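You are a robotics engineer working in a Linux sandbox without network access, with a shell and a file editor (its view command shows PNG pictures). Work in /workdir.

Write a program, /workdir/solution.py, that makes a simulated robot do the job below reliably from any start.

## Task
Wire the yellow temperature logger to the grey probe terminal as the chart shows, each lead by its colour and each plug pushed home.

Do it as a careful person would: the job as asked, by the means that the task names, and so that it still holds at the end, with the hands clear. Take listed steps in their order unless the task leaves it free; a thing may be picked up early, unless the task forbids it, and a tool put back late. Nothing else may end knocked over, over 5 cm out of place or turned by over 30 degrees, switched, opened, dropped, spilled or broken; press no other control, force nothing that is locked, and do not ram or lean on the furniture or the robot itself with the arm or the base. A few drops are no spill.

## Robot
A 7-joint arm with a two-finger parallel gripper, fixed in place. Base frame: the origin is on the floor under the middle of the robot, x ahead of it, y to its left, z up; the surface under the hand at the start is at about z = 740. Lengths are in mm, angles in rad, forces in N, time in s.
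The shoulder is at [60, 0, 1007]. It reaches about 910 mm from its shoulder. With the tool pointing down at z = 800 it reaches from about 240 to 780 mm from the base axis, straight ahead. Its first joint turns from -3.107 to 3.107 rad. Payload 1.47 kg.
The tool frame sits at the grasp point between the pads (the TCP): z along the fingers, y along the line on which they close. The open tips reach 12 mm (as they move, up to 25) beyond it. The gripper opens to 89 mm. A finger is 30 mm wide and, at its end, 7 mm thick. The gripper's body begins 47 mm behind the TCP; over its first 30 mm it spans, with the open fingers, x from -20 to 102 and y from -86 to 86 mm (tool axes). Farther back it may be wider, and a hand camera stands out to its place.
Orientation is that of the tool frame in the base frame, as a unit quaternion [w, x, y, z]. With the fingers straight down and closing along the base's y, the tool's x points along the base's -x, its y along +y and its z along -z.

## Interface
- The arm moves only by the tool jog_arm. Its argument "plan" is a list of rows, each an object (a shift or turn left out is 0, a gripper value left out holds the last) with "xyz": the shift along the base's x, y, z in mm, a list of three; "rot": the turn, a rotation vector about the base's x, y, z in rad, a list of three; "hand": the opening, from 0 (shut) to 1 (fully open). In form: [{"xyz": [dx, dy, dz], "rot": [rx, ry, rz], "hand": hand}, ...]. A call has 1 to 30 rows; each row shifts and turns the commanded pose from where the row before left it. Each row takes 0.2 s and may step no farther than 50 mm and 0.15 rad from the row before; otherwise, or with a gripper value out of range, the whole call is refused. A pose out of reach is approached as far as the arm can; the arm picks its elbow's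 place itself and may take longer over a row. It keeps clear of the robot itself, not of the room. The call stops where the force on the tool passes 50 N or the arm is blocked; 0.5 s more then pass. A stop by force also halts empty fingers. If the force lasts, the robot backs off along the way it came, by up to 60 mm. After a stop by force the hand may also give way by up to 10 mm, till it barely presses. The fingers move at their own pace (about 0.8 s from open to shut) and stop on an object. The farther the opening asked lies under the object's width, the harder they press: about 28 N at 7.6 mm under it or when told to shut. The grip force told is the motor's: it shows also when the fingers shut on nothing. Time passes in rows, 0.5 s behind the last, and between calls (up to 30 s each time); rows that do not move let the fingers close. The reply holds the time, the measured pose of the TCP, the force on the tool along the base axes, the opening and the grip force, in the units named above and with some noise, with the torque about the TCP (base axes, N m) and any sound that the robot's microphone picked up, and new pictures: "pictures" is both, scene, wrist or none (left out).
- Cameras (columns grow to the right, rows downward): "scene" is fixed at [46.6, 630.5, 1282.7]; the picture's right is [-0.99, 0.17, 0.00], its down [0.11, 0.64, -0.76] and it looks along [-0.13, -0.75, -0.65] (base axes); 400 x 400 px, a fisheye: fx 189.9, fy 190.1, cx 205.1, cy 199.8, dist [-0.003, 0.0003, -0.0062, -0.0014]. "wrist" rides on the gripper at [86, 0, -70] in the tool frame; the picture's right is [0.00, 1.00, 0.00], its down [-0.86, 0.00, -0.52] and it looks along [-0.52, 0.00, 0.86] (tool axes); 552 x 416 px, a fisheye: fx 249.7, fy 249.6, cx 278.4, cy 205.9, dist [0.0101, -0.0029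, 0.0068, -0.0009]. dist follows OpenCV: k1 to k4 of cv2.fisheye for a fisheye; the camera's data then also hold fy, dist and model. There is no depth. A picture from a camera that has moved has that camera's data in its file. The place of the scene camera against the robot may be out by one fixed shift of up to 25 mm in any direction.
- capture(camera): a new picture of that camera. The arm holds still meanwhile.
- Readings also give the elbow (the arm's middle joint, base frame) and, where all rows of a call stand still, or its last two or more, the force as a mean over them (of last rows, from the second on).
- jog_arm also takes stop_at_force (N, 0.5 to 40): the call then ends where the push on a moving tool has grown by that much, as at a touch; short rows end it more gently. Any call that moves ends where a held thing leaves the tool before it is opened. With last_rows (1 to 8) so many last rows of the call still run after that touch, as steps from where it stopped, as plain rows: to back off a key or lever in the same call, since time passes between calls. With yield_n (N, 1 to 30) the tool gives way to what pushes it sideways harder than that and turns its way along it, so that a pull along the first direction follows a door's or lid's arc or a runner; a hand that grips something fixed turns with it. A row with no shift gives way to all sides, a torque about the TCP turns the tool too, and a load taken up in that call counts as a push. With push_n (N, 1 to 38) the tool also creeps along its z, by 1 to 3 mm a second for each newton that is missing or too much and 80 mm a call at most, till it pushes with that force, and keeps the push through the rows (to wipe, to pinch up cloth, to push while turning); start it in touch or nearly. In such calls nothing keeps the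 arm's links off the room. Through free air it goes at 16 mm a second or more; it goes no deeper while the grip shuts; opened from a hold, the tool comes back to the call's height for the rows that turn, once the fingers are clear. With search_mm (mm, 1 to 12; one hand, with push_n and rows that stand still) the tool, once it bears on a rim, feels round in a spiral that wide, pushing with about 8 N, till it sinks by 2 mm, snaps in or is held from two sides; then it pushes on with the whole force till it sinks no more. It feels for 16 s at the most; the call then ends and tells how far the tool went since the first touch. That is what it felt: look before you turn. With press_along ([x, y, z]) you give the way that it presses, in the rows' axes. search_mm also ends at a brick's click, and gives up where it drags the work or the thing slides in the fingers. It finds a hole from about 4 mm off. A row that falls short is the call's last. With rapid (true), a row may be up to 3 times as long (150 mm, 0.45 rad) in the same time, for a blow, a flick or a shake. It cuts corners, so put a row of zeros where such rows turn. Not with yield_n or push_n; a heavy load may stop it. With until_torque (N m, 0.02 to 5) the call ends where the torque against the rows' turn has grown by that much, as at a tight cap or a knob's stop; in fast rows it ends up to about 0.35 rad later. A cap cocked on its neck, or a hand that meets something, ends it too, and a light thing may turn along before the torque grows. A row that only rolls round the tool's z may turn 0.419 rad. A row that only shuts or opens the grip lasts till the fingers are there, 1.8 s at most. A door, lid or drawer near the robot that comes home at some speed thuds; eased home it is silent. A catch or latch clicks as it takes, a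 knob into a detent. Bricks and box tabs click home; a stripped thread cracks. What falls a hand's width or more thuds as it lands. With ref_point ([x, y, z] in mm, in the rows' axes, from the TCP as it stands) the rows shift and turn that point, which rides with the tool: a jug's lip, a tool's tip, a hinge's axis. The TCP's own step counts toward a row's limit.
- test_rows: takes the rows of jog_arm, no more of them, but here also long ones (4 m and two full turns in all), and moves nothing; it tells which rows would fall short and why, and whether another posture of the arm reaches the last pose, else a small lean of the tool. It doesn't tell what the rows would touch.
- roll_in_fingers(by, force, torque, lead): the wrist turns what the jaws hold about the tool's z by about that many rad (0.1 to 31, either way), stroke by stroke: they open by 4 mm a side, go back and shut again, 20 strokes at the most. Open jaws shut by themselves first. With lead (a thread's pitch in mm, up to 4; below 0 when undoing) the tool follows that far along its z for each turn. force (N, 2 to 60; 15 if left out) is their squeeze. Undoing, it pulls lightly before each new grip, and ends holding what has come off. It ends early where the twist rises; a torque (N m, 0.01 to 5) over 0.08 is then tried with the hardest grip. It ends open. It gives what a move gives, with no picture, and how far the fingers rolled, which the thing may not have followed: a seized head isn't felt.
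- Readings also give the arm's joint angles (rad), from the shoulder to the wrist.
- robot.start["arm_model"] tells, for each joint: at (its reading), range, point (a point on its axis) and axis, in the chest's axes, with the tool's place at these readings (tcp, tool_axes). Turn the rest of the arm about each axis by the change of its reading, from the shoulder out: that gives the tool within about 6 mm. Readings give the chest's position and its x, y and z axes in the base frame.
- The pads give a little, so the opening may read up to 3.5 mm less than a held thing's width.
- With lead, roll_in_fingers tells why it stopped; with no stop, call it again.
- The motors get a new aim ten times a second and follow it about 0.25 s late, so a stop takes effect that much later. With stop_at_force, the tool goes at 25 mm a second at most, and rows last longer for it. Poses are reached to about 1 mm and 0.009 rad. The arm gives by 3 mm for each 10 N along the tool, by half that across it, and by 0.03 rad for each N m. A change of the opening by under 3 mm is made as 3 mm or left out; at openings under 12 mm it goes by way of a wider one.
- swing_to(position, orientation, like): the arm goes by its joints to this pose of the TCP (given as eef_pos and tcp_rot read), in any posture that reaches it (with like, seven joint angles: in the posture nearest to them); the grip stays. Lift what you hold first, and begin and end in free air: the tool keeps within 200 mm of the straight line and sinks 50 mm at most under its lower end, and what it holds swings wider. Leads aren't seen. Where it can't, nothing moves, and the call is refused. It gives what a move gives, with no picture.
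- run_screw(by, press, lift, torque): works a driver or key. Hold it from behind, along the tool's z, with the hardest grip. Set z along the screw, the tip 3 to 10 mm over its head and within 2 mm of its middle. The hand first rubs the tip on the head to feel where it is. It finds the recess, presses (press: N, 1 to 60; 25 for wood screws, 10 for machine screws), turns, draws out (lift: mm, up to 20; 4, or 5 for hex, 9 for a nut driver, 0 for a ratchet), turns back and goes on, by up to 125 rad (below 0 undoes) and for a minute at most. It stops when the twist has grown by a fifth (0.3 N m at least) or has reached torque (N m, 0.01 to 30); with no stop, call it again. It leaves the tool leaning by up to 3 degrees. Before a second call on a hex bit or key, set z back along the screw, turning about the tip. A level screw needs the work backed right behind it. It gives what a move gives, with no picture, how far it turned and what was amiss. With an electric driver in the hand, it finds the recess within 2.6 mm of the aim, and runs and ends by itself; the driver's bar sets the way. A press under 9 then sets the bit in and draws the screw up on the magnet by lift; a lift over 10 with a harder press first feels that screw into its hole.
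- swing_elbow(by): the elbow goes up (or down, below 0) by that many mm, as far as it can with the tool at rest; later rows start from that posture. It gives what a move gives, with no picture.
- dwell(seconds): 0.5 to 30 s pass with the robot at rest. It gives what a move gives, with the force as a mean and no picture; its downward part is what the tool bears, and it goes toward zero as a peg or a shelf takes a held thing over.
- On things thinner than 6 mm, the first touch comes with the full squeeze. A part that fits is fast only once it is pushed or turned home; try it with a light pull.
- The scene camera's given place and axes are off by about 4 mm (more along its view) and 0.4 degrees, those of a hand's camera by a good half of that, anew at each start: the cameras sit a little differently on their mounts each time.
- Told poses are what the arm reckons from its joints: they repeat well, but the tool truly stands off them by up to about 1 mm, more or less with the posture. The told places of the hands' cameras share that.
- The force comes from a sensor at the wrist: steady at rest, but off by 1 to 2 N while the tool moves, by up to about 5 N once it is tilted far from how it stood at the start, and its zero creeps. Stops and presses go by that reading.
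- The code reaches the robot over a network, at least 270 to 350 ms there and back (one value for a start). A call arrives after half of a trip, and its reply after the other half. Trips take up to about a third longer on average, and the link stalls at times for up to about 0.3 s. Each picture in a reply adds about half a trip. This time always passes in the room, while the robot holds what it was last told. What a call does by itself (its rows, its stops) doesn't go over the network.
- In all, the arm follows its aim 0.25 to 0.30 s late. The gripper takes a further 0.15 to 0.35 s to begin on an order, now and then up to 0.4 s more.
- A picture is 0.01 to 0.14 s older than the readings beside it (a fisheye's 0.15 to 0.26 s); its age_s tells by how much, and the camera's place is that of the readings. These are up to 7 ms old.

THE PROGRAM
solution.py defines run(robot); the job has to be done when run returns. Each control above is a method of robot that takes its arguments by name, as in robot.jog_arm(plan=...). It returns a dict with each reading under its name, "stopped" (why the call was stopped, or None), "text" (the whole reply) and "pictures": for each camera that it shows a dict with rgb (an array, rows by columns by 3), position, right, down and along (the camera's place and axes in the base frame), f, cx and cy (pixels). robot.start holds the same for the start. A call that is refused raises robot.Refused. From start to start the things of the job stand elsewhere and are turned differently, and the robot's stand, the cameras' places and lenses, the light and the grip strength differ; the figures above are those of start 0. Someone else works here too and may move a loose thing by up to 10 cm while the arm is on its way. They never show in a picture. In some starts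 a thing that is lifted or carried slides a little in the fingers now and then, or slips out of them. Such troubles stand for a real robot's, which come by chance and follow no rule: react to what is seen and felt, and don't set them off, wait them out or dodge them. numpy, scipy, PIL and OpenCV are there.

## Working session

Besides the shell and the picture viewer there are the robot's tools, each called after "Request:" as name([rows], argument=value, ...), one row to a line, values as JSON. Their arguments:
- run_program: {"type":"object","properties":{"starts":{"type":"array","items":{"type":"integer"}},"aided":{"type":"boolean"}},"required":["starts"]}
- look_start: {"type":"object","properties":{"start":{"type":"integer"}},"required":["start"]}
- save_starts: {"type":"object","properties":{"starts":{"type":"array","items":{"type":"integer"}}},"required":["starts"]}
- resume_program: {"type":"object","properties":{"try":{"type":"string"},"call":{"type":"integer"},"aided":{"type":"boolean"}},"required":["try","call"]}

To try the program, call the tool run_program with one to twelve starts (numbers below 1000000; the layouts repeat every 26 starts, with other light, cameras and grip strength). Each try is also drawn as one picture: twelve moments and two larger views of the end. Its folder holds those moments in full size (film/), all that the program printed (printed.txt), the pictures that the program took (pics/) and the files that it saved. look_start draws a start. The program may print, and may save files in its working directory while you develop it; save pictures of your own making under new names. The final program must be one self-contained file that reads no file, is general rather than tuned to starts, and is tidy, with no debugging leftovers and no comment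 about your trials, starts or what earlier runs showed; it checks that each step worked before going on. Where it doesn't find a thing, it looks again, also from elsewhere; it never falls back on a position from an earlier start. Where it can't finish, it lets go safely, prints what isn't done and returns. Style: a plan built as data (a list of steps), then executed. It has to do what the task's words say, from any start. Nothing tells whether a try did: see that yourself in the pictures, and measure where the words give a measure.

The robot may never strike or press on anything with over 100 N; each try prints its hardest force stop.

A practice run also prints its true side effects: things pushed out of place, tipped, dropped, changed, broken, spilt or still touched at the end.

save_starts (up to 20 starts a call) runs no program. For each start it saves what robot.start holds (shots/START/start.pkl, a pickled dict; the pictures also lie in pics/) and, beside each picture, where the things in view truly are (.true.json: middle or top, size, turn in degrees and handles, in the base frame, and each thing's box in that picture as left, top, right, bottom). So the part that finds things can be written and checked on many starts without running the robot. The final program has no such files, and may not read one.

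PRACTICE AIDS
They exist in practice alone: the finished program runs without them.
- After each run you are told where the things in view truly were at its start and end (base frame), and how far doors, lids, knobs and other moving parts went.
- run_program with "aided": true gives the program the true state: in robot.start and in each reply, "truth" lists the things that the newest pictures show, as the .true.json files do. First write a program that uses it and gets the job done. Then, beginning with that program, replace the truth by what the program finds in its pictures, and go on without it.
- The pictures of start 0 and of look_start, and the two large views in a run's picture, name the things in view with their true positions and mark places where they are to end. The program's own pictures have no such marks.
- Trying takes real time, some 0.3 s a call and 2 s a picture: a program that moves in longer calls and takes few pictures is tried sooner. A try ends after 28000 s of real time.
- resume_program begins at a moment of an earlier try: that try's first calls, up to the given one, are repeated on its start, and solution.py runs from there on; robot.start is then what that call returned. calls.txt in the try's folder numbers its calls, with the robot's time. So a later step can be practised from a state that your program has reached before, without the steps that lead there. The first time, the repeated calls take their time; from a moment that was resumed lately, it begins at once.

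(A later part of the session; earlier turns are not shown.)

```bash
cd /workdir && wc -l src/*.py && cat src/00_head.py src/10_view.py src/30_arm.py
```

```text
   75 src/00_head.py
   74 src/10_view.py
  137 src/20_boxes.py
   80 src/25_chart.py
  137 src/30_arm.py
  240 src/40_table.py
   20 src/45_plug.py
  210 src/50_grasp.py
  378 src/60_job.py
 1351 total
"""Wire the temperature logger to the probe terminal as the chart shows.

Lengths are in mm, angles in rad. A pose is [x, y, z, yaw, pitch, roll]: yaw is the heading of the
hand's camera side, pitch leans the fingers toward that side, roll leans them to the left of it.
"""
import itertools
from dataclasses import dataclass

import cv2
import numpy as np
from scipy import ndimage
from scipy.optimize import least_squares, linear_sum_assignment
from scipy.spatial.distance import cdist
from scipy.spatial.transform import Rotation

UP = np.array([0.0, 0.0, 1.0])
SHOULDER = np.array([60.0, 0.0, 1007.0])
FULL_OPENING = 89.0
FINGER_TIP, FINGER_HALF_WIDTH = 25.2, 15.0
ROUGH_TABLE_Z = 740.0

# Nominal sizes of the parts; the true ones differ by a few percent.
SOCKET_PITCH = 40.0
SOCKET_HEIGHT = 44.0
BOX_HEIGHT, BOX_DEPTH, BOX_END = 93.0, 78.0, 30.0
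PLUG_RADIUS, PLUG_BODY, PIN, BOOT = 7.25, 28.0, 13.5, 9.5
CORD_RADIUS, CORD_LENGTH = 2.3, 450.0

# The named colours, as they look beside a wooden top whose red and green average WOOD.
PALETTE = {"blue": (75, 108, 175), "white": (220, 215, 210), "green": (82, 155, 92),
           "red": (185, 68, 62), "orange": (225, 125, 55), "black": (66, 64, 64)}
WOOD = 132.0
COLOURS = list(PALETTE)


class Trouble(Exception):
    """A step did not work, but another attempt may."""


class Stuck(Exception):
    """The job cannot go on."""


def heading(yaw):
    return np.array([np.cos(yaw), np.sin(yaw), 0.0])


def wrap(angle):
    return (angle + np.pi) % (2 * np.pi) - np.pi


def direction(vector):
    return np.arctan2(vector[1], vector[0])


def bearing(point):
    return direction(point[:2] - SHOULDER[:2])


def apart(a, b):
    """Distance as seen from above."""
    return np.linalg.norm(a[..., :2] - b[..., :2], axis=-1)


def radius(point):
    return apart(point, SHOULDER)


def blur(image, sigma):
    return cv2.GaussianBlur(image, (0, 0), sigma)


def disc(size):
    return cv2.getStructuringElement(cv2.MORPH_ELLIPSE, (2 * size + 1, 2 * size + 1))


# ---------------------------------------------------------------- camera

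class View:
    """A fisheye picture with its geometry. `mount` corrects the told pose (shift, turn)."""

    def __init__(self, picture, mount=np.zeros(6)):
        self.picture = picture
        self.rgb = np.asarray(picture["rgb"], np.float32)
        self.focal = np.array([picture["f"], picture.get("fy", picture["f"])])
        self.centre = np.array([picture["cx"], picture["cy"]])
        self.dist = np.asarray(picture.get("dist", np.zeros(4)), float)
        u, _, vt = np.linalg.svd(np.array([picture["right"], picture["down"], picture["along"]], float))
        self.told_axes = u @ vt
        self.remount(mount)

    def remount(self, mount):
        self.position = np.asarray(self.picture["position"], float) + mount[:3] @ self.told_axes
        self.axes = Rotation.from_rotvec(mount[3:]).as_matrix() @ self.told_axes

    def _stretch(self, angle):
        a, k = angle * angle, self.dist
        return 1 + a * (k[0] + a * (k[1] + a * (k[2] + a * k[3])))

    def project(self, points):
        q = (np.asarray(points, float) - self.position) @ self.axes.T
        off_axis = np.hypot(q[..., 0], q[..., 1]) + 1e-9
        angle = np.minimum(np.arctan2(off_axis, q[..., 2]), 1.5)
        return self.centre + self.focal * q[..., :2] * (angle * self._stretch(angle) / off_axis)[..., None]

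    def ray(self, pixel):
        flat = (np.asarray(pixel, float) - self.centre) / self.focal
        length = angle = np.linalg.norm(flat) + 1e-9
        for _ in range(6):
            angle = length / self._stretch(angle)
        return np.append(np.sin(angle) * flat / length, np.cos(angle)) @ self.axes

    def at_height(self, pixel, z):
        ray = self.ray(pixel)
        return self.position + ray * (z - self.position[2]) / min(ray[2], -1e-3)

    def sample(self, points, image=None):
        pixels = self.project(points).astype(np.float32)
        return cv2.remap(self.rgb if image is None else image, pixels[..., 0], pixels[..., 1], cv2.INTER_LINEAR)

    def unhidden(self, solids):
        """Mask of the pixels inside the lens circle that show none of the convex solids."""
        mask = np.zeros(self.rgb.shape[:2], np.uint8)
        cv2.circle(mask, self.centre.round().astype(int), int(1.05 * self.focal[0]), 1, -1)
        for points in solids:
            cv2.fillConvexPoly(mask, cv2.convexHull(self.project(points).round().astype(np.int32)), 0)
        return cv2.erode(mask, disc(2)).astype(np.float32)


def block(low, high, count=4):
    """Points that fill a box."""
    return np.array(list(itertools.product(*np.linspace(low, high, count).T)))


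def grid(origin, along, down, columns, rows):
    """Points origin + column * along + row * down, as an array rows x columns x 3."""
    return origin + np.asarray(columns)[None, :, None] * along + np.asarray(rows)[:, None, None] * down


def peak(scores):
    """Sub-pixel (column, row) and height of the highest score."""
    row, column = np.unravel_index(np.argmax(scores), scores.shape)
    place = []
    for line, i in ((scores[row], column), (scores[:, column], row)):
        if 0 < i < len(line) - 1:
            i = i + 0.5 * (line[i - 1] - line[i + 1]) / min(line[i - 1] - 2 * line[i] + line[i + 1], -1e-9)
        place.append(i)
    return np.array(place, float), float(scores[row, column])

# ---------------------------------------------------------------- arm

def attitude(pose):
    return Rotation.from_euler("ZYX", [pose[3], -pose[4], pose[5] + np.pi])


def leaning(position, yaw, lean, toward):
    """A pose whose fingers lean toward a heading."""
    turn = Rotation.from_rotvec(lean * heading(toward - np.pi / 2)) * Rotation.from_euler("z", yaw)
    new_yaw, pitch, roll = turn.as_euler("ZYX")
    return np.array([*position, yaw + wrap(new_yaw - yaw), -pitch, roll])


def shifted(pose, shift):
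    return pose + np.append(shift, np.zeros(3))


def spare_reach(pose):
    """How much farther the arm could stretch."""
    upper_arm, forearm, wrist_offset, hand = 297.7, 351.2, 76.0, 247.0
    axis = attitude(pose).apply(UP)
    flange = pose[:3] - hand * axis - SHOULDER
    across = flange - (flange @ axis) * axis
    return upper_arm + forearm - np.linalg.norm(flange - wrist_offset * across / np.linalg.norm(across))


def hand_solids(pose, opening):
    """Fingers, links and palm as blocks of points."""
    half = opening / 2
    tip = FINGER_TIP - 13 * max(0.0, (opening - 30) / 59) ** 2
    links = [block([-15, half, tip - top], [15, half + width, tip - bottom])
             for bottom, top, width in ((0, 16, 7), (15, 45, 15), (42, 62, 28), (62, 85, 46))]
    solids = [link * [1, side, 1] for link in links for side in (1, -1)] + [block([-20, -55, -80], [24, 55, -47])]
    return [pose[:3] + attitude(pose).apply(solid) for solid in solids]


def camera_solid(pose):
    return pose[:3] + attitude(pose).apply(block([24, -30, -90], [102, 30, -50], 6))


def reachable(pose):
    return spare_reach(pose) > 13 and radius(pose) > 240 and abs(pose[3] - bearing(pose)) < 2.85


def fingertips_at(place, yaw, pitch, ahead, below):
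    """The pose with the fingertips' front corner ahead of a place and their lowest corner below it."""
    along = ahead - FINGER_TIP * np.sin(pitch) - FINGER_HALF_WIDTH * np.cos(pitch)
    height = FINGER_TIP * np.cos(pitch) + FINGER_HALF_WIDTH * np.sin(pitch) - below
    position = place + along * heading(yaw) + height * UP
    return np.array([*position, bearing(position) + wrap(yaw - bearing(position)), pitch, 0.0])


class Arm:
    """Moves the tool to poses, always starting from the last reading."""

    def __init__(self, robot):
        self.robot = robot
        self.mount = np.zeros(6)
        self.sounds = ""
        self.pose = np.zeros(6)
        self.pose[3] = bearing(robot.start["eef_pos"]) - robot.start["joint angles"][6]
        self.note(robot.start)

    def note(self, reply, yaw_near=None):
        turn = Rotation.from_quat(np.roll(reply["tcp_rot"], -1)) * Rotation.from_euler("x", np.pi)
        yaw, pitch, roll = turn.as_euler("ZYX")
        near = self.pose[3] if yaw_near is None else yaw_near
        self.pose = np.array([*reply["eef_pos"], near + wrap(yaw - near), -pitch, roll])
        self.reply = reply
        self.sounds += str(reply.get("heard", ""))
        return reply

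    @property
    def opening(self):
        return self.reply["grip_width"]

    @property
    def force(self):
        return np.array(self.reply.get("mean force", self.reply["wrist_force"]))

    def jog(self, rows, yaw_near=None, **options):
        return self.note(self.robot.jog_arm(plan=rows, **options), yaw_near)

    def move(self, *poses, step=40.0, turn=0.14, opening=None, **options):
        """Go through the poses. Returns False where a stop ended the move."""
        path = [self.pose]
        for pose in poses:
            change = pose - path[-1]
            count = max(np.linalg.norm(change[:3]) / step, np.abs(change[3:]).sum() / turn, 1)
            path += list(np.linspace(path[-1], pose, int(np.ceil(count)) + 1)[1:])
        rows = [{"xyz": (b - a)[:3].tolist(), "rot": (attitude(b) * attitude(a).inv()).as_rotvec().tolist()}
                for a, b in zip(path, path[1:])]
        if opening is not None:
            rows[0]["hand"] = opening / FULL_OPENING
        for first in range(0, len(rows), 20):
            part = rows[first:first + 20]
            if self.jog(part + [{}], path[first + len(part) // 2][3], **options)["stopped"]:
                return False
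        return True

    def go(self, *poses, **options):
        """Go through poses in free air."""
        if not self.move(*poses, **options) or np.linalg.norm(self.pose[:3] - poses[-1][:3]) > 20:
            raise Trouble(f"the arm did not get to {np.round(poses[-1][:3])}: {self.reply['stopped']}")

    def swing(self, pose):
        """Go to a pose in free air by the joints, ending with the elbow up."""
        upright = [bearing(pose), 0.1, 0.0, 2.0, 0.0, 0.8, bearing(pose) - pose[3]]
        try:
            self.note(self.robot.swing_to(position=pose[:3].tolist(), like=upright,
                                          orientation=np.roll(attitude(pose).as_quat(), 1).tolist()), pose[3])
        except self.robot.Refused:
            self.go(pose)
        if self.reply["stopped"]:
            raise Trouble(f"the arm did not get to {np.round(pose[:3])}: {self.reply['stopped']}")

    def grip(self, opening):
        self.jog([{"hand": opening / FULL_OPENING}, {}, {}])

    def look(self):
        return View(self.robot.capture(camera="wrist")["pictures"]["wrist"], self.mount)

    def push(self, way, distance, force):
        """Go straight on until the push has grown to a force. Returns whether it did."""
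        rows = min(int(np.ceil(distance)), 30)
        return bool(self.jog([{"xyz": (way * distance / rows).tolist()}] * rows, stop_at_force=force)["stopped"])


    def press(self, way, force, at, **manner):
        """Keep up a push at a point that rides with the tool."""
        self.jog([{}] * 8, push_n=force, press_along=way.tolist(), ref_point=(at - self.pose[:3]).tolist(), **manner)

    def ease(self, way):
        """End a press: after a stop by force the hand gives way till it barely pushes."""
        self.push(way, 6, 1)
```

```bash
cd /workdir && cat src/50_grasp.py
```

```text
# ---------------------------------------------------------------- planning grasps

PITCHES = (0.0, 0.2, 0.38, 0.5)
GRIP_AHEAD, GRIP_BELOW = PLUG_BODY / 2 - 3, PLUG_RADIUS - 1.3
WORK_MARGIN = 190.0
CORD_REACH = 330.0
EASY = 50.0


@dataclass
class End:
    """One end of a lead: the socket that is to take it, whether its plug is in it, and whether that snapped home."""
    colour: str
    box: str
    index: int
    plugged: bool = False
    home: bool = False

    def __str__(self):
        return f"the {self.colour} plug in socket {self.index + 1} of the {self.box}"


@dataclass
class Grasp:
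    """A grasp of a plug for one end, or of its cord to drag the plug elsewhere."""
    pose: np.ndarray
    opening: float
    plug: Plug
    cost: float = 0.0
    end: End = None
    drag_to: np.ndarray = None
    raised: float = 0.0

    def repeats(self, other):
        """How much this grasp is the same as another: by its lead, its plug, its place and its drag."""
        same = [self.plug.colour == other.plug.colour,
                apart(self.plug.place, other.plug.place) < 20 and (self.end is None) == (other.end is None),
                apart(self.pose, other.pose) < 15]
        if all(same):
            same.append(self.end is not None or apart(self.drag_to, other.drag_to) < 35)
        return np.cumprod(same).sum()


class Scene:
    """What is known of the boxes, the wiring and the table, and where the hand fits among them."""

    def __init__(self):
        self.boxes, self.ends, self.table = {}, [], None

    def open_ends(self, colour=None):
        return [end for end in self.ends if not end.plugged and colour in (None, end.colour)]

    def socket(self, end):
        return self.boxes[end.box].socket(end.index)

    def seat(self, grasp, gap):
        """The pose that holds a plug in line with its socket, its body a gap short of the face."""
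        box = self.boxes[grasp.end.box]
        middle = self.socket(grasp.end) - (gap + PLUG_BODY / 2) * box.inward
        return fingertips_at(middle, box.yaw, grasp.pose[4], GRIP_AHEAD, GRIP_BELOW - grasp.raised)

    def fork_pose(self, end):
        """The pose with the fingers astride the cord, just behind the plug in a socket."""
        box = self.boxes[end.box]
        poses = [fingertips_at(self.socket(end), box.yaw, pitch, -PLUG_BODY - 13, 5 + 2 * FINGER_HALF_WIDTH * np.sin(pitch))
                 for pitch in PITCHES]
        return next((pose for pose in poses if reachable(shifted(pose, 30 * box.inward))), poses[-1])

    def solids(self):
        """Both housings and the plugs that stand out of them."""
        solids = [solid for box in self.boxes.values() for solid in box.solids()]
        for end in self.ends:
            if end.plugged:
                box = self.boxes[end.box]
                solids.append(self.socket(end) + block([-9, 0, -9], [9, 40, 9], 2) @ [box.right, -box.inward, UP])
        return solids

    def overreach(self, points):
        """How far the points lie beyond the work area at the terminal's far end, where the table ends."""
        terminal = self.boxes["terminal"]
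        return np.max((points - terminal.socket(5)) @ terminal.right) - WORK_MARGIN

    def admits(self, pose, opening):
        """Whether the hand can come straight down to a pose."""
        points = np.concatenate(hand_solids(pose, opening) + [camera_solid(pose)])
        if not reachable(pose) or self.overreach(points) > 0:
            return False
        low = points[points[:, 2] < self.table.z + SOCKET_HEIGHT + 12]
        for end in self.ends:
            right, front, _ = self.boxes[end.box].local(low - self.socket(end) + self.boxes[end.box].middle).T
            if end.plugged and np.any((np.abs(right) < 11) & (front > 0) & (front < 50)):
                return False
        return all(box.clearance(points).min() > 3 for box in self.boxes.values())

    def straddle(self, taken, place, yaw, ahead, half_width):
        """How to set the fingers down beside a thing: sideways shift, opening, and the area of clutter under them."""
        along = np.arange(ahead - 2 * FINGER_HALF_WIDTH - 1, ahead + 1.5)
        across = half_width + np.arange(2.5, 15.0)
        gaps, clutter = [], 0.0
        for side in (1, -1):
            strips = self.table.read(taken, placed(zone(along, side * across), place, np.array(yaw)))
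            strips = strips.reshape(len(along), -1).sum(axis=0)
            gap = min((5.5, 4.5, 3.5, 2.5, 1.5), key=lambda gap: strips[across < half_width + gap + 9].sum() - gap)
            gaps.append(gap)
            clutter += strips[across < half_width + gap + 8].sum()
        return (gaps[0] - gaps[1]) / 2 * heading(yaw + np.pi / 2), 2 * half_width + sum(gaps), clutter

    def loose_plugs(self, colour):
        return self.table.plugs(colour)[:len(self.open_ends(colour))]

    def hangs_over(self, colour, plugs):
        """How many of the plugs a lead is likely to hang over once it is wired."""
        logger = self.boxes["logger"]
        first, second = (logger.local(self.socket(end))[0] for end in self.ends if end.colour == colour)
        half = abs(second - first) / 2
        right, front, _ = logger.local(np.reshape([plug.place for plug in plugs], (-1, 3))).T
        inside = half - np.abs(right - (first + second) / 2)
        depth = np.interp(inside, [0, half], [100, PLUG_BODY + np.sqrt((CORD_LENGTH / 2) ** 2 - min(half, 200) ** 2)])
        return np.sum(np.clip((inside + 45) / 30, 0, 1) * np.clip((depth + 40 - front) / 50, 0, 1))

    def patience(self, colour, plugs):
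        """How well a lead can wait: least when half wired, or when the others would bury it."""
        if len(self.open_ends(colour)) == 1:
            return -900
        return 60 * sum(self.hangs_over(colour, plugs[other]) - self.hangs_over(other, plugs[colour]) for other in plugs)

    def plug_grasp(self, plug, end, taken):
        """A grasp of the plug that also suits its socket, or None."""
        table = self.table
        shift, opening, clutter = self.straddle(taken, plug.place, plug.yaw, GRIP_AHEAD, PLUG_RADIUS)
        foreign = table.shares.max(axis=0) - table.shares[COLOURS.index(plug.colour)]
        clutter += table.read(foreign, placed(zone(range(-12, 10), range(-5, 6)), plug.place, np.array(plug.yaw))).sum()
        for pitch in PITCHES:
            pose = fingertips_at(plug.place + shift, plug.yaw, pitch, GRIP_AHEAD, GRIP_BELOW)
            grasp = Grasp(pose, opening, plug, 4 * clutter + 500 * max(1.15 - plug.score, 0), end)
            if reachable(self.seat(grasp, -3)) and self.admits(pose, opening):
                return grasp
        return None

    def twin_cost(self, grasp, twin):
        """How hard a lead's second plug will be to take once the first is in."""
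        box, socket = self.boxes[grasp.end.box], self.socket(grasp.end)
        other = next(end for end in self.open_ends(twin.colour) if end is not grasp.end)
        later = self.plug_grasp(twin, other, self.table.taken * (self.table.shares[COLOURS.index(twin.colour)] == 0))
        way = [socket, socket - 70 * box.inward, grasp.plug.cord[min(len(grasp.plug.cord) - 1, 40)]]
        strand = np.concatenate([np.linspace(a[:2], b[:2], 20) for a, b in zip(way, way[1:])])
        crossing = (grasp.plug.place - twin.place) @ box.right * ((socket - twin.place) @ box.right) < 0
        return (min(2 * later.cost if later else np.inf, 400) + 5 * max(70 - apart(strand, twin.place).min(), 0)
                + 2 * max(apart(twin.place, socket) - CORD_REACH, 0) + 60 * crossing)

    def grasps(self, colour, plugs):
        """The ways to get on with a lead, given those of its loose plugs that show."""
        ends = self.open_ends(colour)
        grasps = [grasp for plug in plugs for end in ends if (grasp := self.plug_grasp(plug, end, self.table.taken))]
        awkward = [plug for plug in plugs if all(grasp.cost > EASY for grasp in grasps if grasp.plug is plug)]
        for grasp, twin in itertools.product(grasps, plugs):
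            if twin is not grasp.plug:
                grasp.cost += self.twin_cost(grasp, twin)
        if len(plugs) < len(ends):
            awkward += [hidden for hidden in self.table.hidden_plugs(colour)
                        if all(apart(plug.cord[:6], hidden.place).min() > 20 for plug in plugs)]
            for grasp in grasps:
                grasp.cost += 500
        return grasps + [grasp for plug in awkward for grasp in self.cord_grasps(plug)]

    def cord_grasps(self, plug):
        """Ways to draw a plug back by its cord to a roomier place: the best few for each place to grip."""
        table = self.table
        room, own = table.room_without(plug), table.shares[COLOURS.index(plug.colour)]
        anchors = [self.socket(end) for end in self.ends if end.plugged and end.colour == plug.colour]
        grasps = []
        for i in range(6, min(len(plug.cord) - 3, 30), 2):
            place, yaw = np.append(plug.cord[i], table.z), direction(plug.cord[i - 3] - plug.cord[i + 3])
            leash = 5 * i + PLUG_BODY / 2
            shift, opening, clutter = self.straddle(table.taken, place, yaw, FINGER_HALF_WIDTH, 5.0)
            poses = [fingertips_at(place + shift, yaw, pitch, FINGER_HALF_WIDTH, 0.0) for pitch in PITCHES[:2]]
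            pose = next((pose for pose in poses if self.admits(pose, opening)), None)
            if pose is None or table.read(own, plug.cord[i - 2:i + 3]).mean() < 0.5:
                continue
            drags = []
            for turn, length in itertools.product(np.linspace(-0.8, 0.8, 5), (50, 80, 110, 140)):
                drag_to = shifted(pose, -length * heading(yaw + turn)) + [0, 0, 0, 0.5 * turn, 0, 0]
                trailing = plug.place.copy()
                for hand in np.linspace(place, place - length * heading(yaw + turn), 8):
                    trail = (trailing - hand) * [1, 1, 0]
                    trailing -= trail * max(1 - leash / np.linalg.norm(trail), 0)
                after = fingertips_at(trailing, direction(trail), 0.2, GRIP_AHEAD + 15, GRIP_BELOW)
                space = table.read(room, placed(zone([-16, -3, 10, 25], [0]), trailing, np.array(after[3]))).min()
                cost = 60 + 3 * clutter + leash + 100 * pose[4] + 5 * max(30 - space, 0) + 0.15 * length + 50 * abs(turn)
                if all(apart(drag_to, anchor) < CORD_LENGTH - 40 - leash for anchor in anchors):
                    drags.append((Grasp(pose, opening, plug, cost, drag_to=drag_to), after))
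            grasps += itertools.islice((grasp for grasp, after in sorted(drags, key=lambda drag: drag[0].cost)
                                        if table.covers(grasp.drag_to) and self.admits(grasp.drag_to, 20)
                                        and self.admits(after, 40)), 3)
        return grasps

    def resting_pose(self, grasp):
        """A pose that lays a held plug on a roomy spot between where it was and where it is to go."""
        table, yaw = self.table, self.table.frame.yaw
        spots = np.array([table.point(right, front, PLUG_RADIUS)
                          for right in range(-200, 450, 10) for front in range(120, 260, 10)])
        space = table.read(table.room_without(grasp.plug), placed(zone([-25, -3, 20], [0]), spots, np.array(yaw)))
        costs = 5 * np.maximum(35 - space.min(axis=1), 0) + 0.3 * np.linalg.norm(spots - grasp.plug.place, axis=1)
        for end in self.ends:
            if end.plugged and end.colour == grasp.plug.colour:
                costs += 3 * np.maximum(np.linalg.norm(spots - self.socket(end), axis=1) - CORD_REACH, 0)
        poses = (fingertips_at(spot, yaw, grasp.pose[4], GRIP_AHEAD, GRIP_BELOW) for spot in spots[np.argsort(costs)])
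        return next((pose for pose in poses if self.admits(pose, 30)), grasp.pose)
```

```bash
cd /workdir && cat src/60_job.py
```

```text
# ---------------------------------------------------------------- the job

LOOK_HEIGHT, CARRY_HEIGHT = 135.0, 75.0
AROUND_PLUG = 2 * PLUG_RADIUS + 8

# Places to look at, to the right of and in front of the logger's middle.
SURVEY = [(-190, 60), (0, 95), (190, 95), (390, 90)]
WIDER_SURVEY = [(-200, -30), (-150, 220), (100, 220), (350, 220), (470, 20)]


class Job:
    """The steps of the plan. Each raises Trouble unless it has seen or felt that it worked."""

    def __init__(self, robot):
        self.arm = Arm(robot)
        self.scene = Scene()
        self.views = []
        self.side = np.sign(self.arm.pose[3] - bearing(self.arm.pose))
        self.start_view = View(robot.start["pictures"]["wrist"])
        self.tried = []

    # ------------------------------------------------------------ looking

    def look_back(self, position, lean, toward):
        """A picture with the camera on the robot's side of the hand, which looks outward."""
        around = np.clip(self.side * (toward - bearing(position)) + np.pi, 2.0, 2.45)
        self.arm.go(leaning(position, bearing(position) + self.side * around, lean, toward))
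        self.views.append(self.arm.look())
        return self.views[-1]

    def look_down(self, place, yaw):
        """A picture from over a place on the table, painted into the map."""
        arm, scene = self.arm, self.scene
        yaw = bearing(place) + np.clip(wrap(yaw - bearing(place)), -2.6, 2.6)
        poses = []
        for pitch in (np.clip((radius(place) - 340) / 400, 0.0, 0.3), 0.0, 0.5):
            position = np.append(place[:2], scene.table.z + LOOK_HEIGHT) - (55 + 65 * pitch) * heading(yaw)
            pose = np.array([*position, yaw, pitch, 0.0])
            too_far = scene.overreach(np.concatenate(hand_solids(pose, FULL_OPENING))) + 25
            poses.append(shifted(pose, -max(too_far, 0) * scene.boxes["terminal"].right))
        arm.swing(next(filter(reachable, poses), poses[0]))
        if arm.opening < FULL_OPENING - 3:
            arm.grip(FULL_OPENING)
        view = arm.look()
        scene.table.paint(view, hand_solids(arm.pose, arm.opening) + scene.solids())
        return view

    def survey(self, spots):
        table = self.scene.table
        places = [table.point(*spot) for spot in spots]
        if np.linalg.norm(places[0] - self.arm.pose[:3]) > np.linalg.norm(places[-1] - self.arm.pose[:3]):
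            places.reverse()
        return [self.look_down(place, table.frame.yaw) for place in places]

    def fit_boxes(self, table_z=ROUGH_TABLE_Z, table_doubt=10.0):
        """Place the sockets and the camera's mount by all pictures so far."""
        boxes = self.scene.boxes
        for window in (14, 5, 3):
            sightings = [(view, name, index, sight_socket(view, boxes[name], index, window))
                         for view in self.views for name in boxes for index in range(6)]
            sightings = [sighting for sighting in sightings if sighting[3] is not None]
            if len({sighting[1:3] for sighting in sightings}) < 12:
                raise Trouble("not all twelve sockets were seen")
            mount, error = adjust(boxes, sightings, table_z, table_doubt)
            for view in self.views:
                view.remount(mount)
        if error > 0.6:
            raise Trouble("the pictures disagree about the sockets")
        self.arm.mount = mount

    # ------------------------------------------------------------ steps

    def find_logger(self, attempt):
        near = None if attempt else spot_logger(self.start_view)
        for turn in (0.0, -0.7, 0.7, -1.4, 1.4):
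            if near is None:
                near = spot_logger(self.look_back(SHOULDER + 380 * heading(turn) + 40 * UP, 0.1, turn))
        if near is None:
            raise Trouble("nothing yellow is in view")
        for short, z in ((230, 960), (150, 900)):
            view = self.look_back(np.append(near[:2], z) - short * heading(bearing(near)), 0.25, bearing(near))
            near = spot_logger(view)
            if near is None:
                break
            logger = find_socket_row(view, near, yellow=True)
            if logger is not None:
                self.scene.boxes["logger"] = logger
                return
        raise Trouble("the logger's sockets were not found")

    def find_terminal(self, attempt):
        boxes = self.scene.boxes
        logger, front, above = boxes["logger"], 70 + 25 * attempt, 115 + 10 * attempt
        self.views = self.views[-1:]
        self.look_back(logger.world(0, front, above), 0.35, logger.yaw)
        view = self.look_back(logger.world(270, front, above), 0.35, logger.yaw)
        terminal = find_socket_row(view, logger.world(300, 0), yellow=False)
        if terminal is None:
            raise Trouble("the terminal's sockets were not found")
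        boxes["terminal"] = terminal
        self.fit_boxes()

    def read_wiring(self, attempt):
        logger, terminal = self.scene.boxes["logger"], self.scene.boxes["terminal"]
        clearing = logger.world(120, 190, 200)
        if attempt:
            self.arm.go(np.array([*clearing, self.arm.pose[3], 0, 0]))
        view = self.look_back(logger.world((200, 130, 250)[attempt % 3], 10, 285), 0.55, logger.yaw)
        self.arm.go(np.array([*clearing, self.arm.pose[3], 0, 0]))
        self.arm.swing(np.array([*clearing, logger.yaw, 0, 0]))
        colours, words, _ = read_chart(view, logger, terminal)
        self.arm.swing(np.array([*terminal.world(-15 * attempt, 60, 95), terminal.yaw, 0.3, 0]))
        sockets, likeness = match_words(words, read_labels(self.arm.look(), terminal))
        if np.any(likeness.argmax(axis=1) != sockets) or likeness[range(6), sockets].min() < 0.45:
            raise Trouble("the chart's words do not match the terminal's labels")
        self.scene.ends = [End(colour, box, int(index)) for channel, (colour, socket) in enumerate(zip(colours, sockets))
                           for box, index in (("logger", channel), ("terminal", socket))]

    def map_table(self, attempt):
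        logger = self.scene.boxes["logger"]
        self.scene.table = table = Table(logger, logger.middle[2] - SOCKET_HEIGHT)
        self.views += self.survey(SURVEY)
        self.fit_boxes()
        room = table.room_without()
        spots = [table.point(right, front) for right in range(-100, 400, 10) for front in range(130, 260, 10)]
        spot = spots[np.argmax(table.read(room, np.array(spots)))]
        pose = fingertips_at(spot, logger.yaw, 0.0, FINGER_HALF_WIDTH, 0.0)
        self.arm.go(shifted(pose, 90 * UP), opening=2 * PLUG_RADIUS)
        self.arm.go(shifted(pose, 12 * UP), step=20)
        touched = not self.arm.move(shifted(pose, -8 * UP), step=0.8, stop_at_force=2.5)
        height = self.arm.pose[2] - FINGER_TIP
        self.rise()
        if not touched or abs(height - table.z) > 7:
            raise Trouble("the table was not felt where it should be")
        self.fit_boxes(height, 0.15)
        table.z = height
        table.forget()

    def wire_one_end(self, attempt):
        """Put one more plug into its socket, first drawing plugs clear by their cords where need be."""
        for _ in range(5):
            grasp = self.choose_grasp()
            self.tried.append(grasp)
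            try:
                if grasp.end is None:
                    self.tug(grasp)
                    continue
                self.pick(grasp)
                self.carry(grasp)
                self.insert(grasp)
                self.tried.pop()
                return
            except Trouble:
                self.set_down(grasp)
                raise
            finally:
                self.scene.table.forget()
                self.rise()
        raise Trouble("no plug came free")

    def inspect(self, attempt):
        """Look at every socket, and put right what is amiss."""
        scene = self.scene
        for (name, box), half in itertools.product(scene.boxes.items(), (0, 1)):
            view = self.look_down(box.world((3 * half - 1.5) * box.pitch, 60 + 8 * (attempt % 3)), box.yaw)
            for end in scene.ends:
                if end.box == name and end.index // 3 == half:
                    coloured = shows_colour(view, scene.socket(end), box.yaw, end.colour)
                    covered = sight_socket(view, box, end.index, 3) is None
                    end.plugged &= coloured or covered
                    end.home = coloured and covered and not stands_proud(view, box, end.index)
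        amiss = [end for end in scene.ends if not end.home]
        for end in amiss:
            if end.plugged:
                self.press_again(end)
            else:
                self.wire_one_end(attempt)
        if amiss:
            raise Trouble(f"{amiss[0]} did not look right")

    def stand_back(self, attempt):
        logger = self.scene.boxes["logger"]
        self.rise()
        self.arm.swing(np.array([*logger.world(120, 220, 200), logger.yaw, 0, 0]))

    # ------------------------------------------------------------ choosing

    def choose_grasp(self):
        """The best grasp, confirmed by a picture from straight above it."""
        scene = self.scene
        for spots in (SURVEY, WIDER_SURVEY):
            self.survey(spots)
            plugs = {colour: scene.loose_plugs(colour) for colour in COLOURS if scene.open_ends(colour)}
            patience = {colour: scene.patience(colour, plugs) for colour in plugs}
            wanted = [colour for colour in plugs if len(scene.open_ends(colour)) == 1] or plugs
            if all(len(plugs[colour]) == len(scene.open_ends(colour)) for colour in wanted):
                break

        def price(grasp):
            return grasp.cost + patience[grasp.plug.colour] + 45 * sum(map(grasp.repeats, self.tried))

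        grasps = {colour: scene.grasps(colour, found) for colour, found in plugs.items()}
        looked = []
        for _ in range(12):
            grasp = min(itertools.chain(*grasps.values()), key=price, default=None)
            if grasp is None:
                raise Trouble("no loose plug is in reach")
            colour = grasp.plug.colour
            if any(apart(grasp.pose, seen.pose) < 30 and seen.plug.colour == colour for seen in looked):
                return grasp
            looked.append(grasp)
            self.look_down(grasp.pose[:3] + 4 * heading(grasp.pose[3]), grasp.pose[3])
            grasps[colour] = scene.grasps(colour, scene.loose_plugs(colour))
        raise Trouble("no plug stands up to a closer look")

    # ------------------------------------------------------------ handling

    def rise(self):
        """Go straight up, and shed a cord that has caught on the fingers."""
        arm = self.arm
        low, high = arm.pose, np.array([*arm.pose[:2], self.scene.table.z + LOOK_HEIGHT, *arm.pose[3:]])
        for opening, shift in ((45, 25), (8, -25), (25, 0)):
            if arm.pose[2] > high[2] - 5 or arm.move(high, step=6, stop_at_force=5):
                return
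            arm.move(shifted(low, 5 * UP), step=6, stop_at_force=5)
            arm.grip(opening)
            high[:2] = (low[:3] + shift * heading(low[3]))[:2]
        raise Stuck("a cord has caught on the fingers")

    def lower_onto(self, grasp, beyond, leeway):
        """Set the open fingers down at a grasp; they may meet something up to `leeway` above it."""
        arm = self.arm
        arm.go(np.array([*grasp.pose[:2], arm.pose[2], *grasp.pose[3:]]), opening=grasp.opening)
        arm.go(shifted(grasp.pose, 55 * UP), step=20)
        if not arm.move(shifted(grasp.pose, 7 * UP), step=4, stop_at_force=4):
            raise Trouble("the fingers came down on something")
        if not arm.move(shifted(grasp.pose, -beyond * UP), step=0.7, stop_at_force=2.5):
            if arm.pose[2] > grasp.pose[2] + leeway:
                raise Trouble("the fingers came down on a cord")
            arm.move(shifted(arm.pose, 0.6 * UP))

    def pick(self, grasp):
        arm = self.arm
        self.lower_onto(grasp, 0.0, max(4 - 6 * grasp.pose[4], 1.8))
        grasp.raised = arm.pose[2] - grasp.pose[2]
        arm.grip(0.0)
        if abs(arm.opening - 2 * PLUG_RADIUS) > 2:
            raise Trouble(f"the fingers closed to {arm.opening} mm, not on a plug alone")

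    def tug(self, grasp):
        """Draw a cord back along the table, giving way where it comes taut, and let go of it."""
        arm = self.arm
        self.lower_onto(grasp, 3.0, 2.5)
        arm.grip(CORD_RADIUS)
        if arm.reply["grip_force"] < 5 or arm.opening > 4 * CORD_RADIUS:
            raise Trouble(f"the fingers closed to {arm.opening} mm, not on a cord")
        lifted = shifted(arm.pose, 12 * UP)
        if not arm.move(lifted, shifted(grasp.drag_to, 12 * UP), step=8, stop_at_force=3):
            arm.move(arm.pose + (lifted - arm.pose) * 25 / max(apart(lifted, arm.pose), 25), step=5)
        arm.move(np.array([*arm.pose[:2], grasp.pose[2] + 5, *arm.pose[3:]]), step=2, stop_at_force=2.5)
        arm.grip(20.0)

    def carry(self, grasp):
        """Draw the plug out backward, lift it and bring it in front of its socket."""
        arm, logger = self.arm, self.scene.boxes["logger"]
        lifted = shifted(arm.pose, 6 * UP)
        drawn = shifted(lifted, -20 * heading(grasp.pose[3]))
        raised = shifted(drawn, (CARRY_HEIGHT - PLUG_RADIUS - 6) * UP)
        outside = shifted(raised, -max(80 - logger.local(raised[:3])[1], 0) * logger.inward)
        staging = shifted(self.scene.seat(grasp, 45), (CARRY_HEIGHT - SOCKET_HEIGHT) * UP)
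        arm.go(lifted, drawn, raised, outside, staging, step=20, turn=0.12, stop_at_force=7)
        if arm.opening < 2 * PLUG_RADIUS - 2:
            raise Trouble("the plug slipped out")
        nose = self.scene.socket(grasp.end) + (arm.pose - self.scene.seat(grasp, 0))[:3]
        if not shows_colour(arm.look(), nose, arm.pose[3], grasp.end.colour):
            raise Trouble(f"the plug in the fingers does not look {grasp.end.colour}")

    def insert(self, grasp):
        """Start the pin in its socket, press as hard as the grip allows, and if need be go on from behind."""
        arm, scene, end = self.arm, self.scene, grasp.end
        socket, inward = scene.socket(end), scene.boxes[end.box].inward

        def started():
            return "snap" in arm.sounds or (scene.seat(grasp, PIN - 3.5) - arm.pose)[:3] @ inward < 0

        arm.sounds = ""
        arm.go(scene.seat(grasp, PIN + 12), step=5, stop_at_force=8)
        for height in (0, 3, -3):
            arm.move(shifted(scene.seat(grasp, PIN + 8), height * UP), step=3, stop_at_force=8)
            arm.push(inward, 25, 4)
            arm.press(inward, 10, socket, yield_n=1)
            if not started():
                arm.press(inward, 10, socket, search_mm=5)
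            end.plugged = started() and arm.opening > 2 * PLUG_RADIUS - 2
            if end.plugged and "snap" not in arm.sounds:
                arm.press(inward, 18, socket, yield_n=1)
            arm.ease(inward)
            if end.plugged:
                break
            if arm.opening < 2 * PLUG_RADIUS - 2:
                raise Trouble("the plug slipped out")
        else:
            raise Trouble("the pin did not find the socket")
        arm.grip(AROUND_PLUG)
        if "snap" not in arm.sounds:
            self.press_from_behind(end)
        end.home = "snap" in arm.sounds

    def press_from_behind(self, end):
        """Press a started plug home with the fingers forked over its boot."""
        arm, box, socket = self.arm, self.scene.boxes[end.box], self.scene.socket(end)
        pose = self.scene.fork_pose(end)
        arm.go(pose, step=8, turn=0.08)
        arm.go(pose)
        arm.grip(1.22 * PLUG_RADIUS * box.scale)
        end.plugged = arm.push(box.inward, 22, 5)
        for force in (22, 30, 38, 38):
            if end.plugged and "snap" not in arm.sounds:
                arm.press(box.inward, force, socket - PLUG_BODY * box.inward, yield_n=1)
        if end.plugged:
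            arm.ease(box.inward)
        arm.move(shifted(arm.pose, -5 * box.inward), step=3)
        arm.grip(AROUND_PLUG)
        if not end.plugged:
            raise Trouble(f"{end} is not there")

    def press_again(self, end):
        arm = self.arm
        around = shifted(self.scene.fork_pose(end), 30 * self.scene.boxes[end.box].inward)
        arm.swing(shifted(around, 65 * UP))
        arm.grip(AROUND_PLUG)
        arm.sounds = ""
        try:
            arm.go(around, step=5, stop_at_force=5)
            self.press_from_behind(end)
        finally:
            self.rise()

    def set_down(self, grasp):
        """Lay a plug that has been lifted on a clear spot, and open the fingers."""
        arm = self.arm
        if grasp.end and arm.reply["grip_force"] > 10 and arm.opening > 2 and arm.pose[2] > grasp.pose[2] + 10:
            rest = self.scene.resting_pose(grasp)
            clear = shifted(arm.pose, -25 * heading(arm.pose[3]))
            above = shifted(rest, (CARRY_HEIGHT - PLUG_RADIUS) * UP)
            if not arm.move(clear, np.array([*clear[:2], above[2], *clear[3:]]), above, step=10, stop_at_force=8):
                rest = np.array([*arm.pose[:2], rest[2], *arm.pose[3:]])
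            arm.move(shifted(rest, 2 * UP), step=4, stop_at_force=3)
        arm.grip(max(grasp.opening, arm.opening + 6))


def perform(robot, name, step, attempts):
    for attempt in range(attempts):
        try:
            return step(attempt)
        except (Trouble, robot.Refused) as trouble:
            print(f"{name}: {trouble}")
    raise Stuck(f"could not {name}")


def run(robot):
    job = Job(robot)
    plan = [("find the logger", job.find_logger, 3),
            ("find the probe terminal", job.find_terminal, 3),
            ("read the chart", job.read_wiring, 3),
            ("map the table", job.map_table, 2),
            *[(f"plug in end {number} of 12", job.wire_one_end, 8) for number in range(1, 13)],
            ("inspect the wiring", job.inspect, 5),
            ("stand back", job.stand_back, 2)]
    try:
        for step in plan:
            perform(robot, *step)
        print("All six leads are wired as the chart shows.")
    except Stuck as reason:
        print(f"Not done: {reason}.")
        for end in job.scene.ends:
            if not end.home:
                print(f"Not home: {end}.")
```

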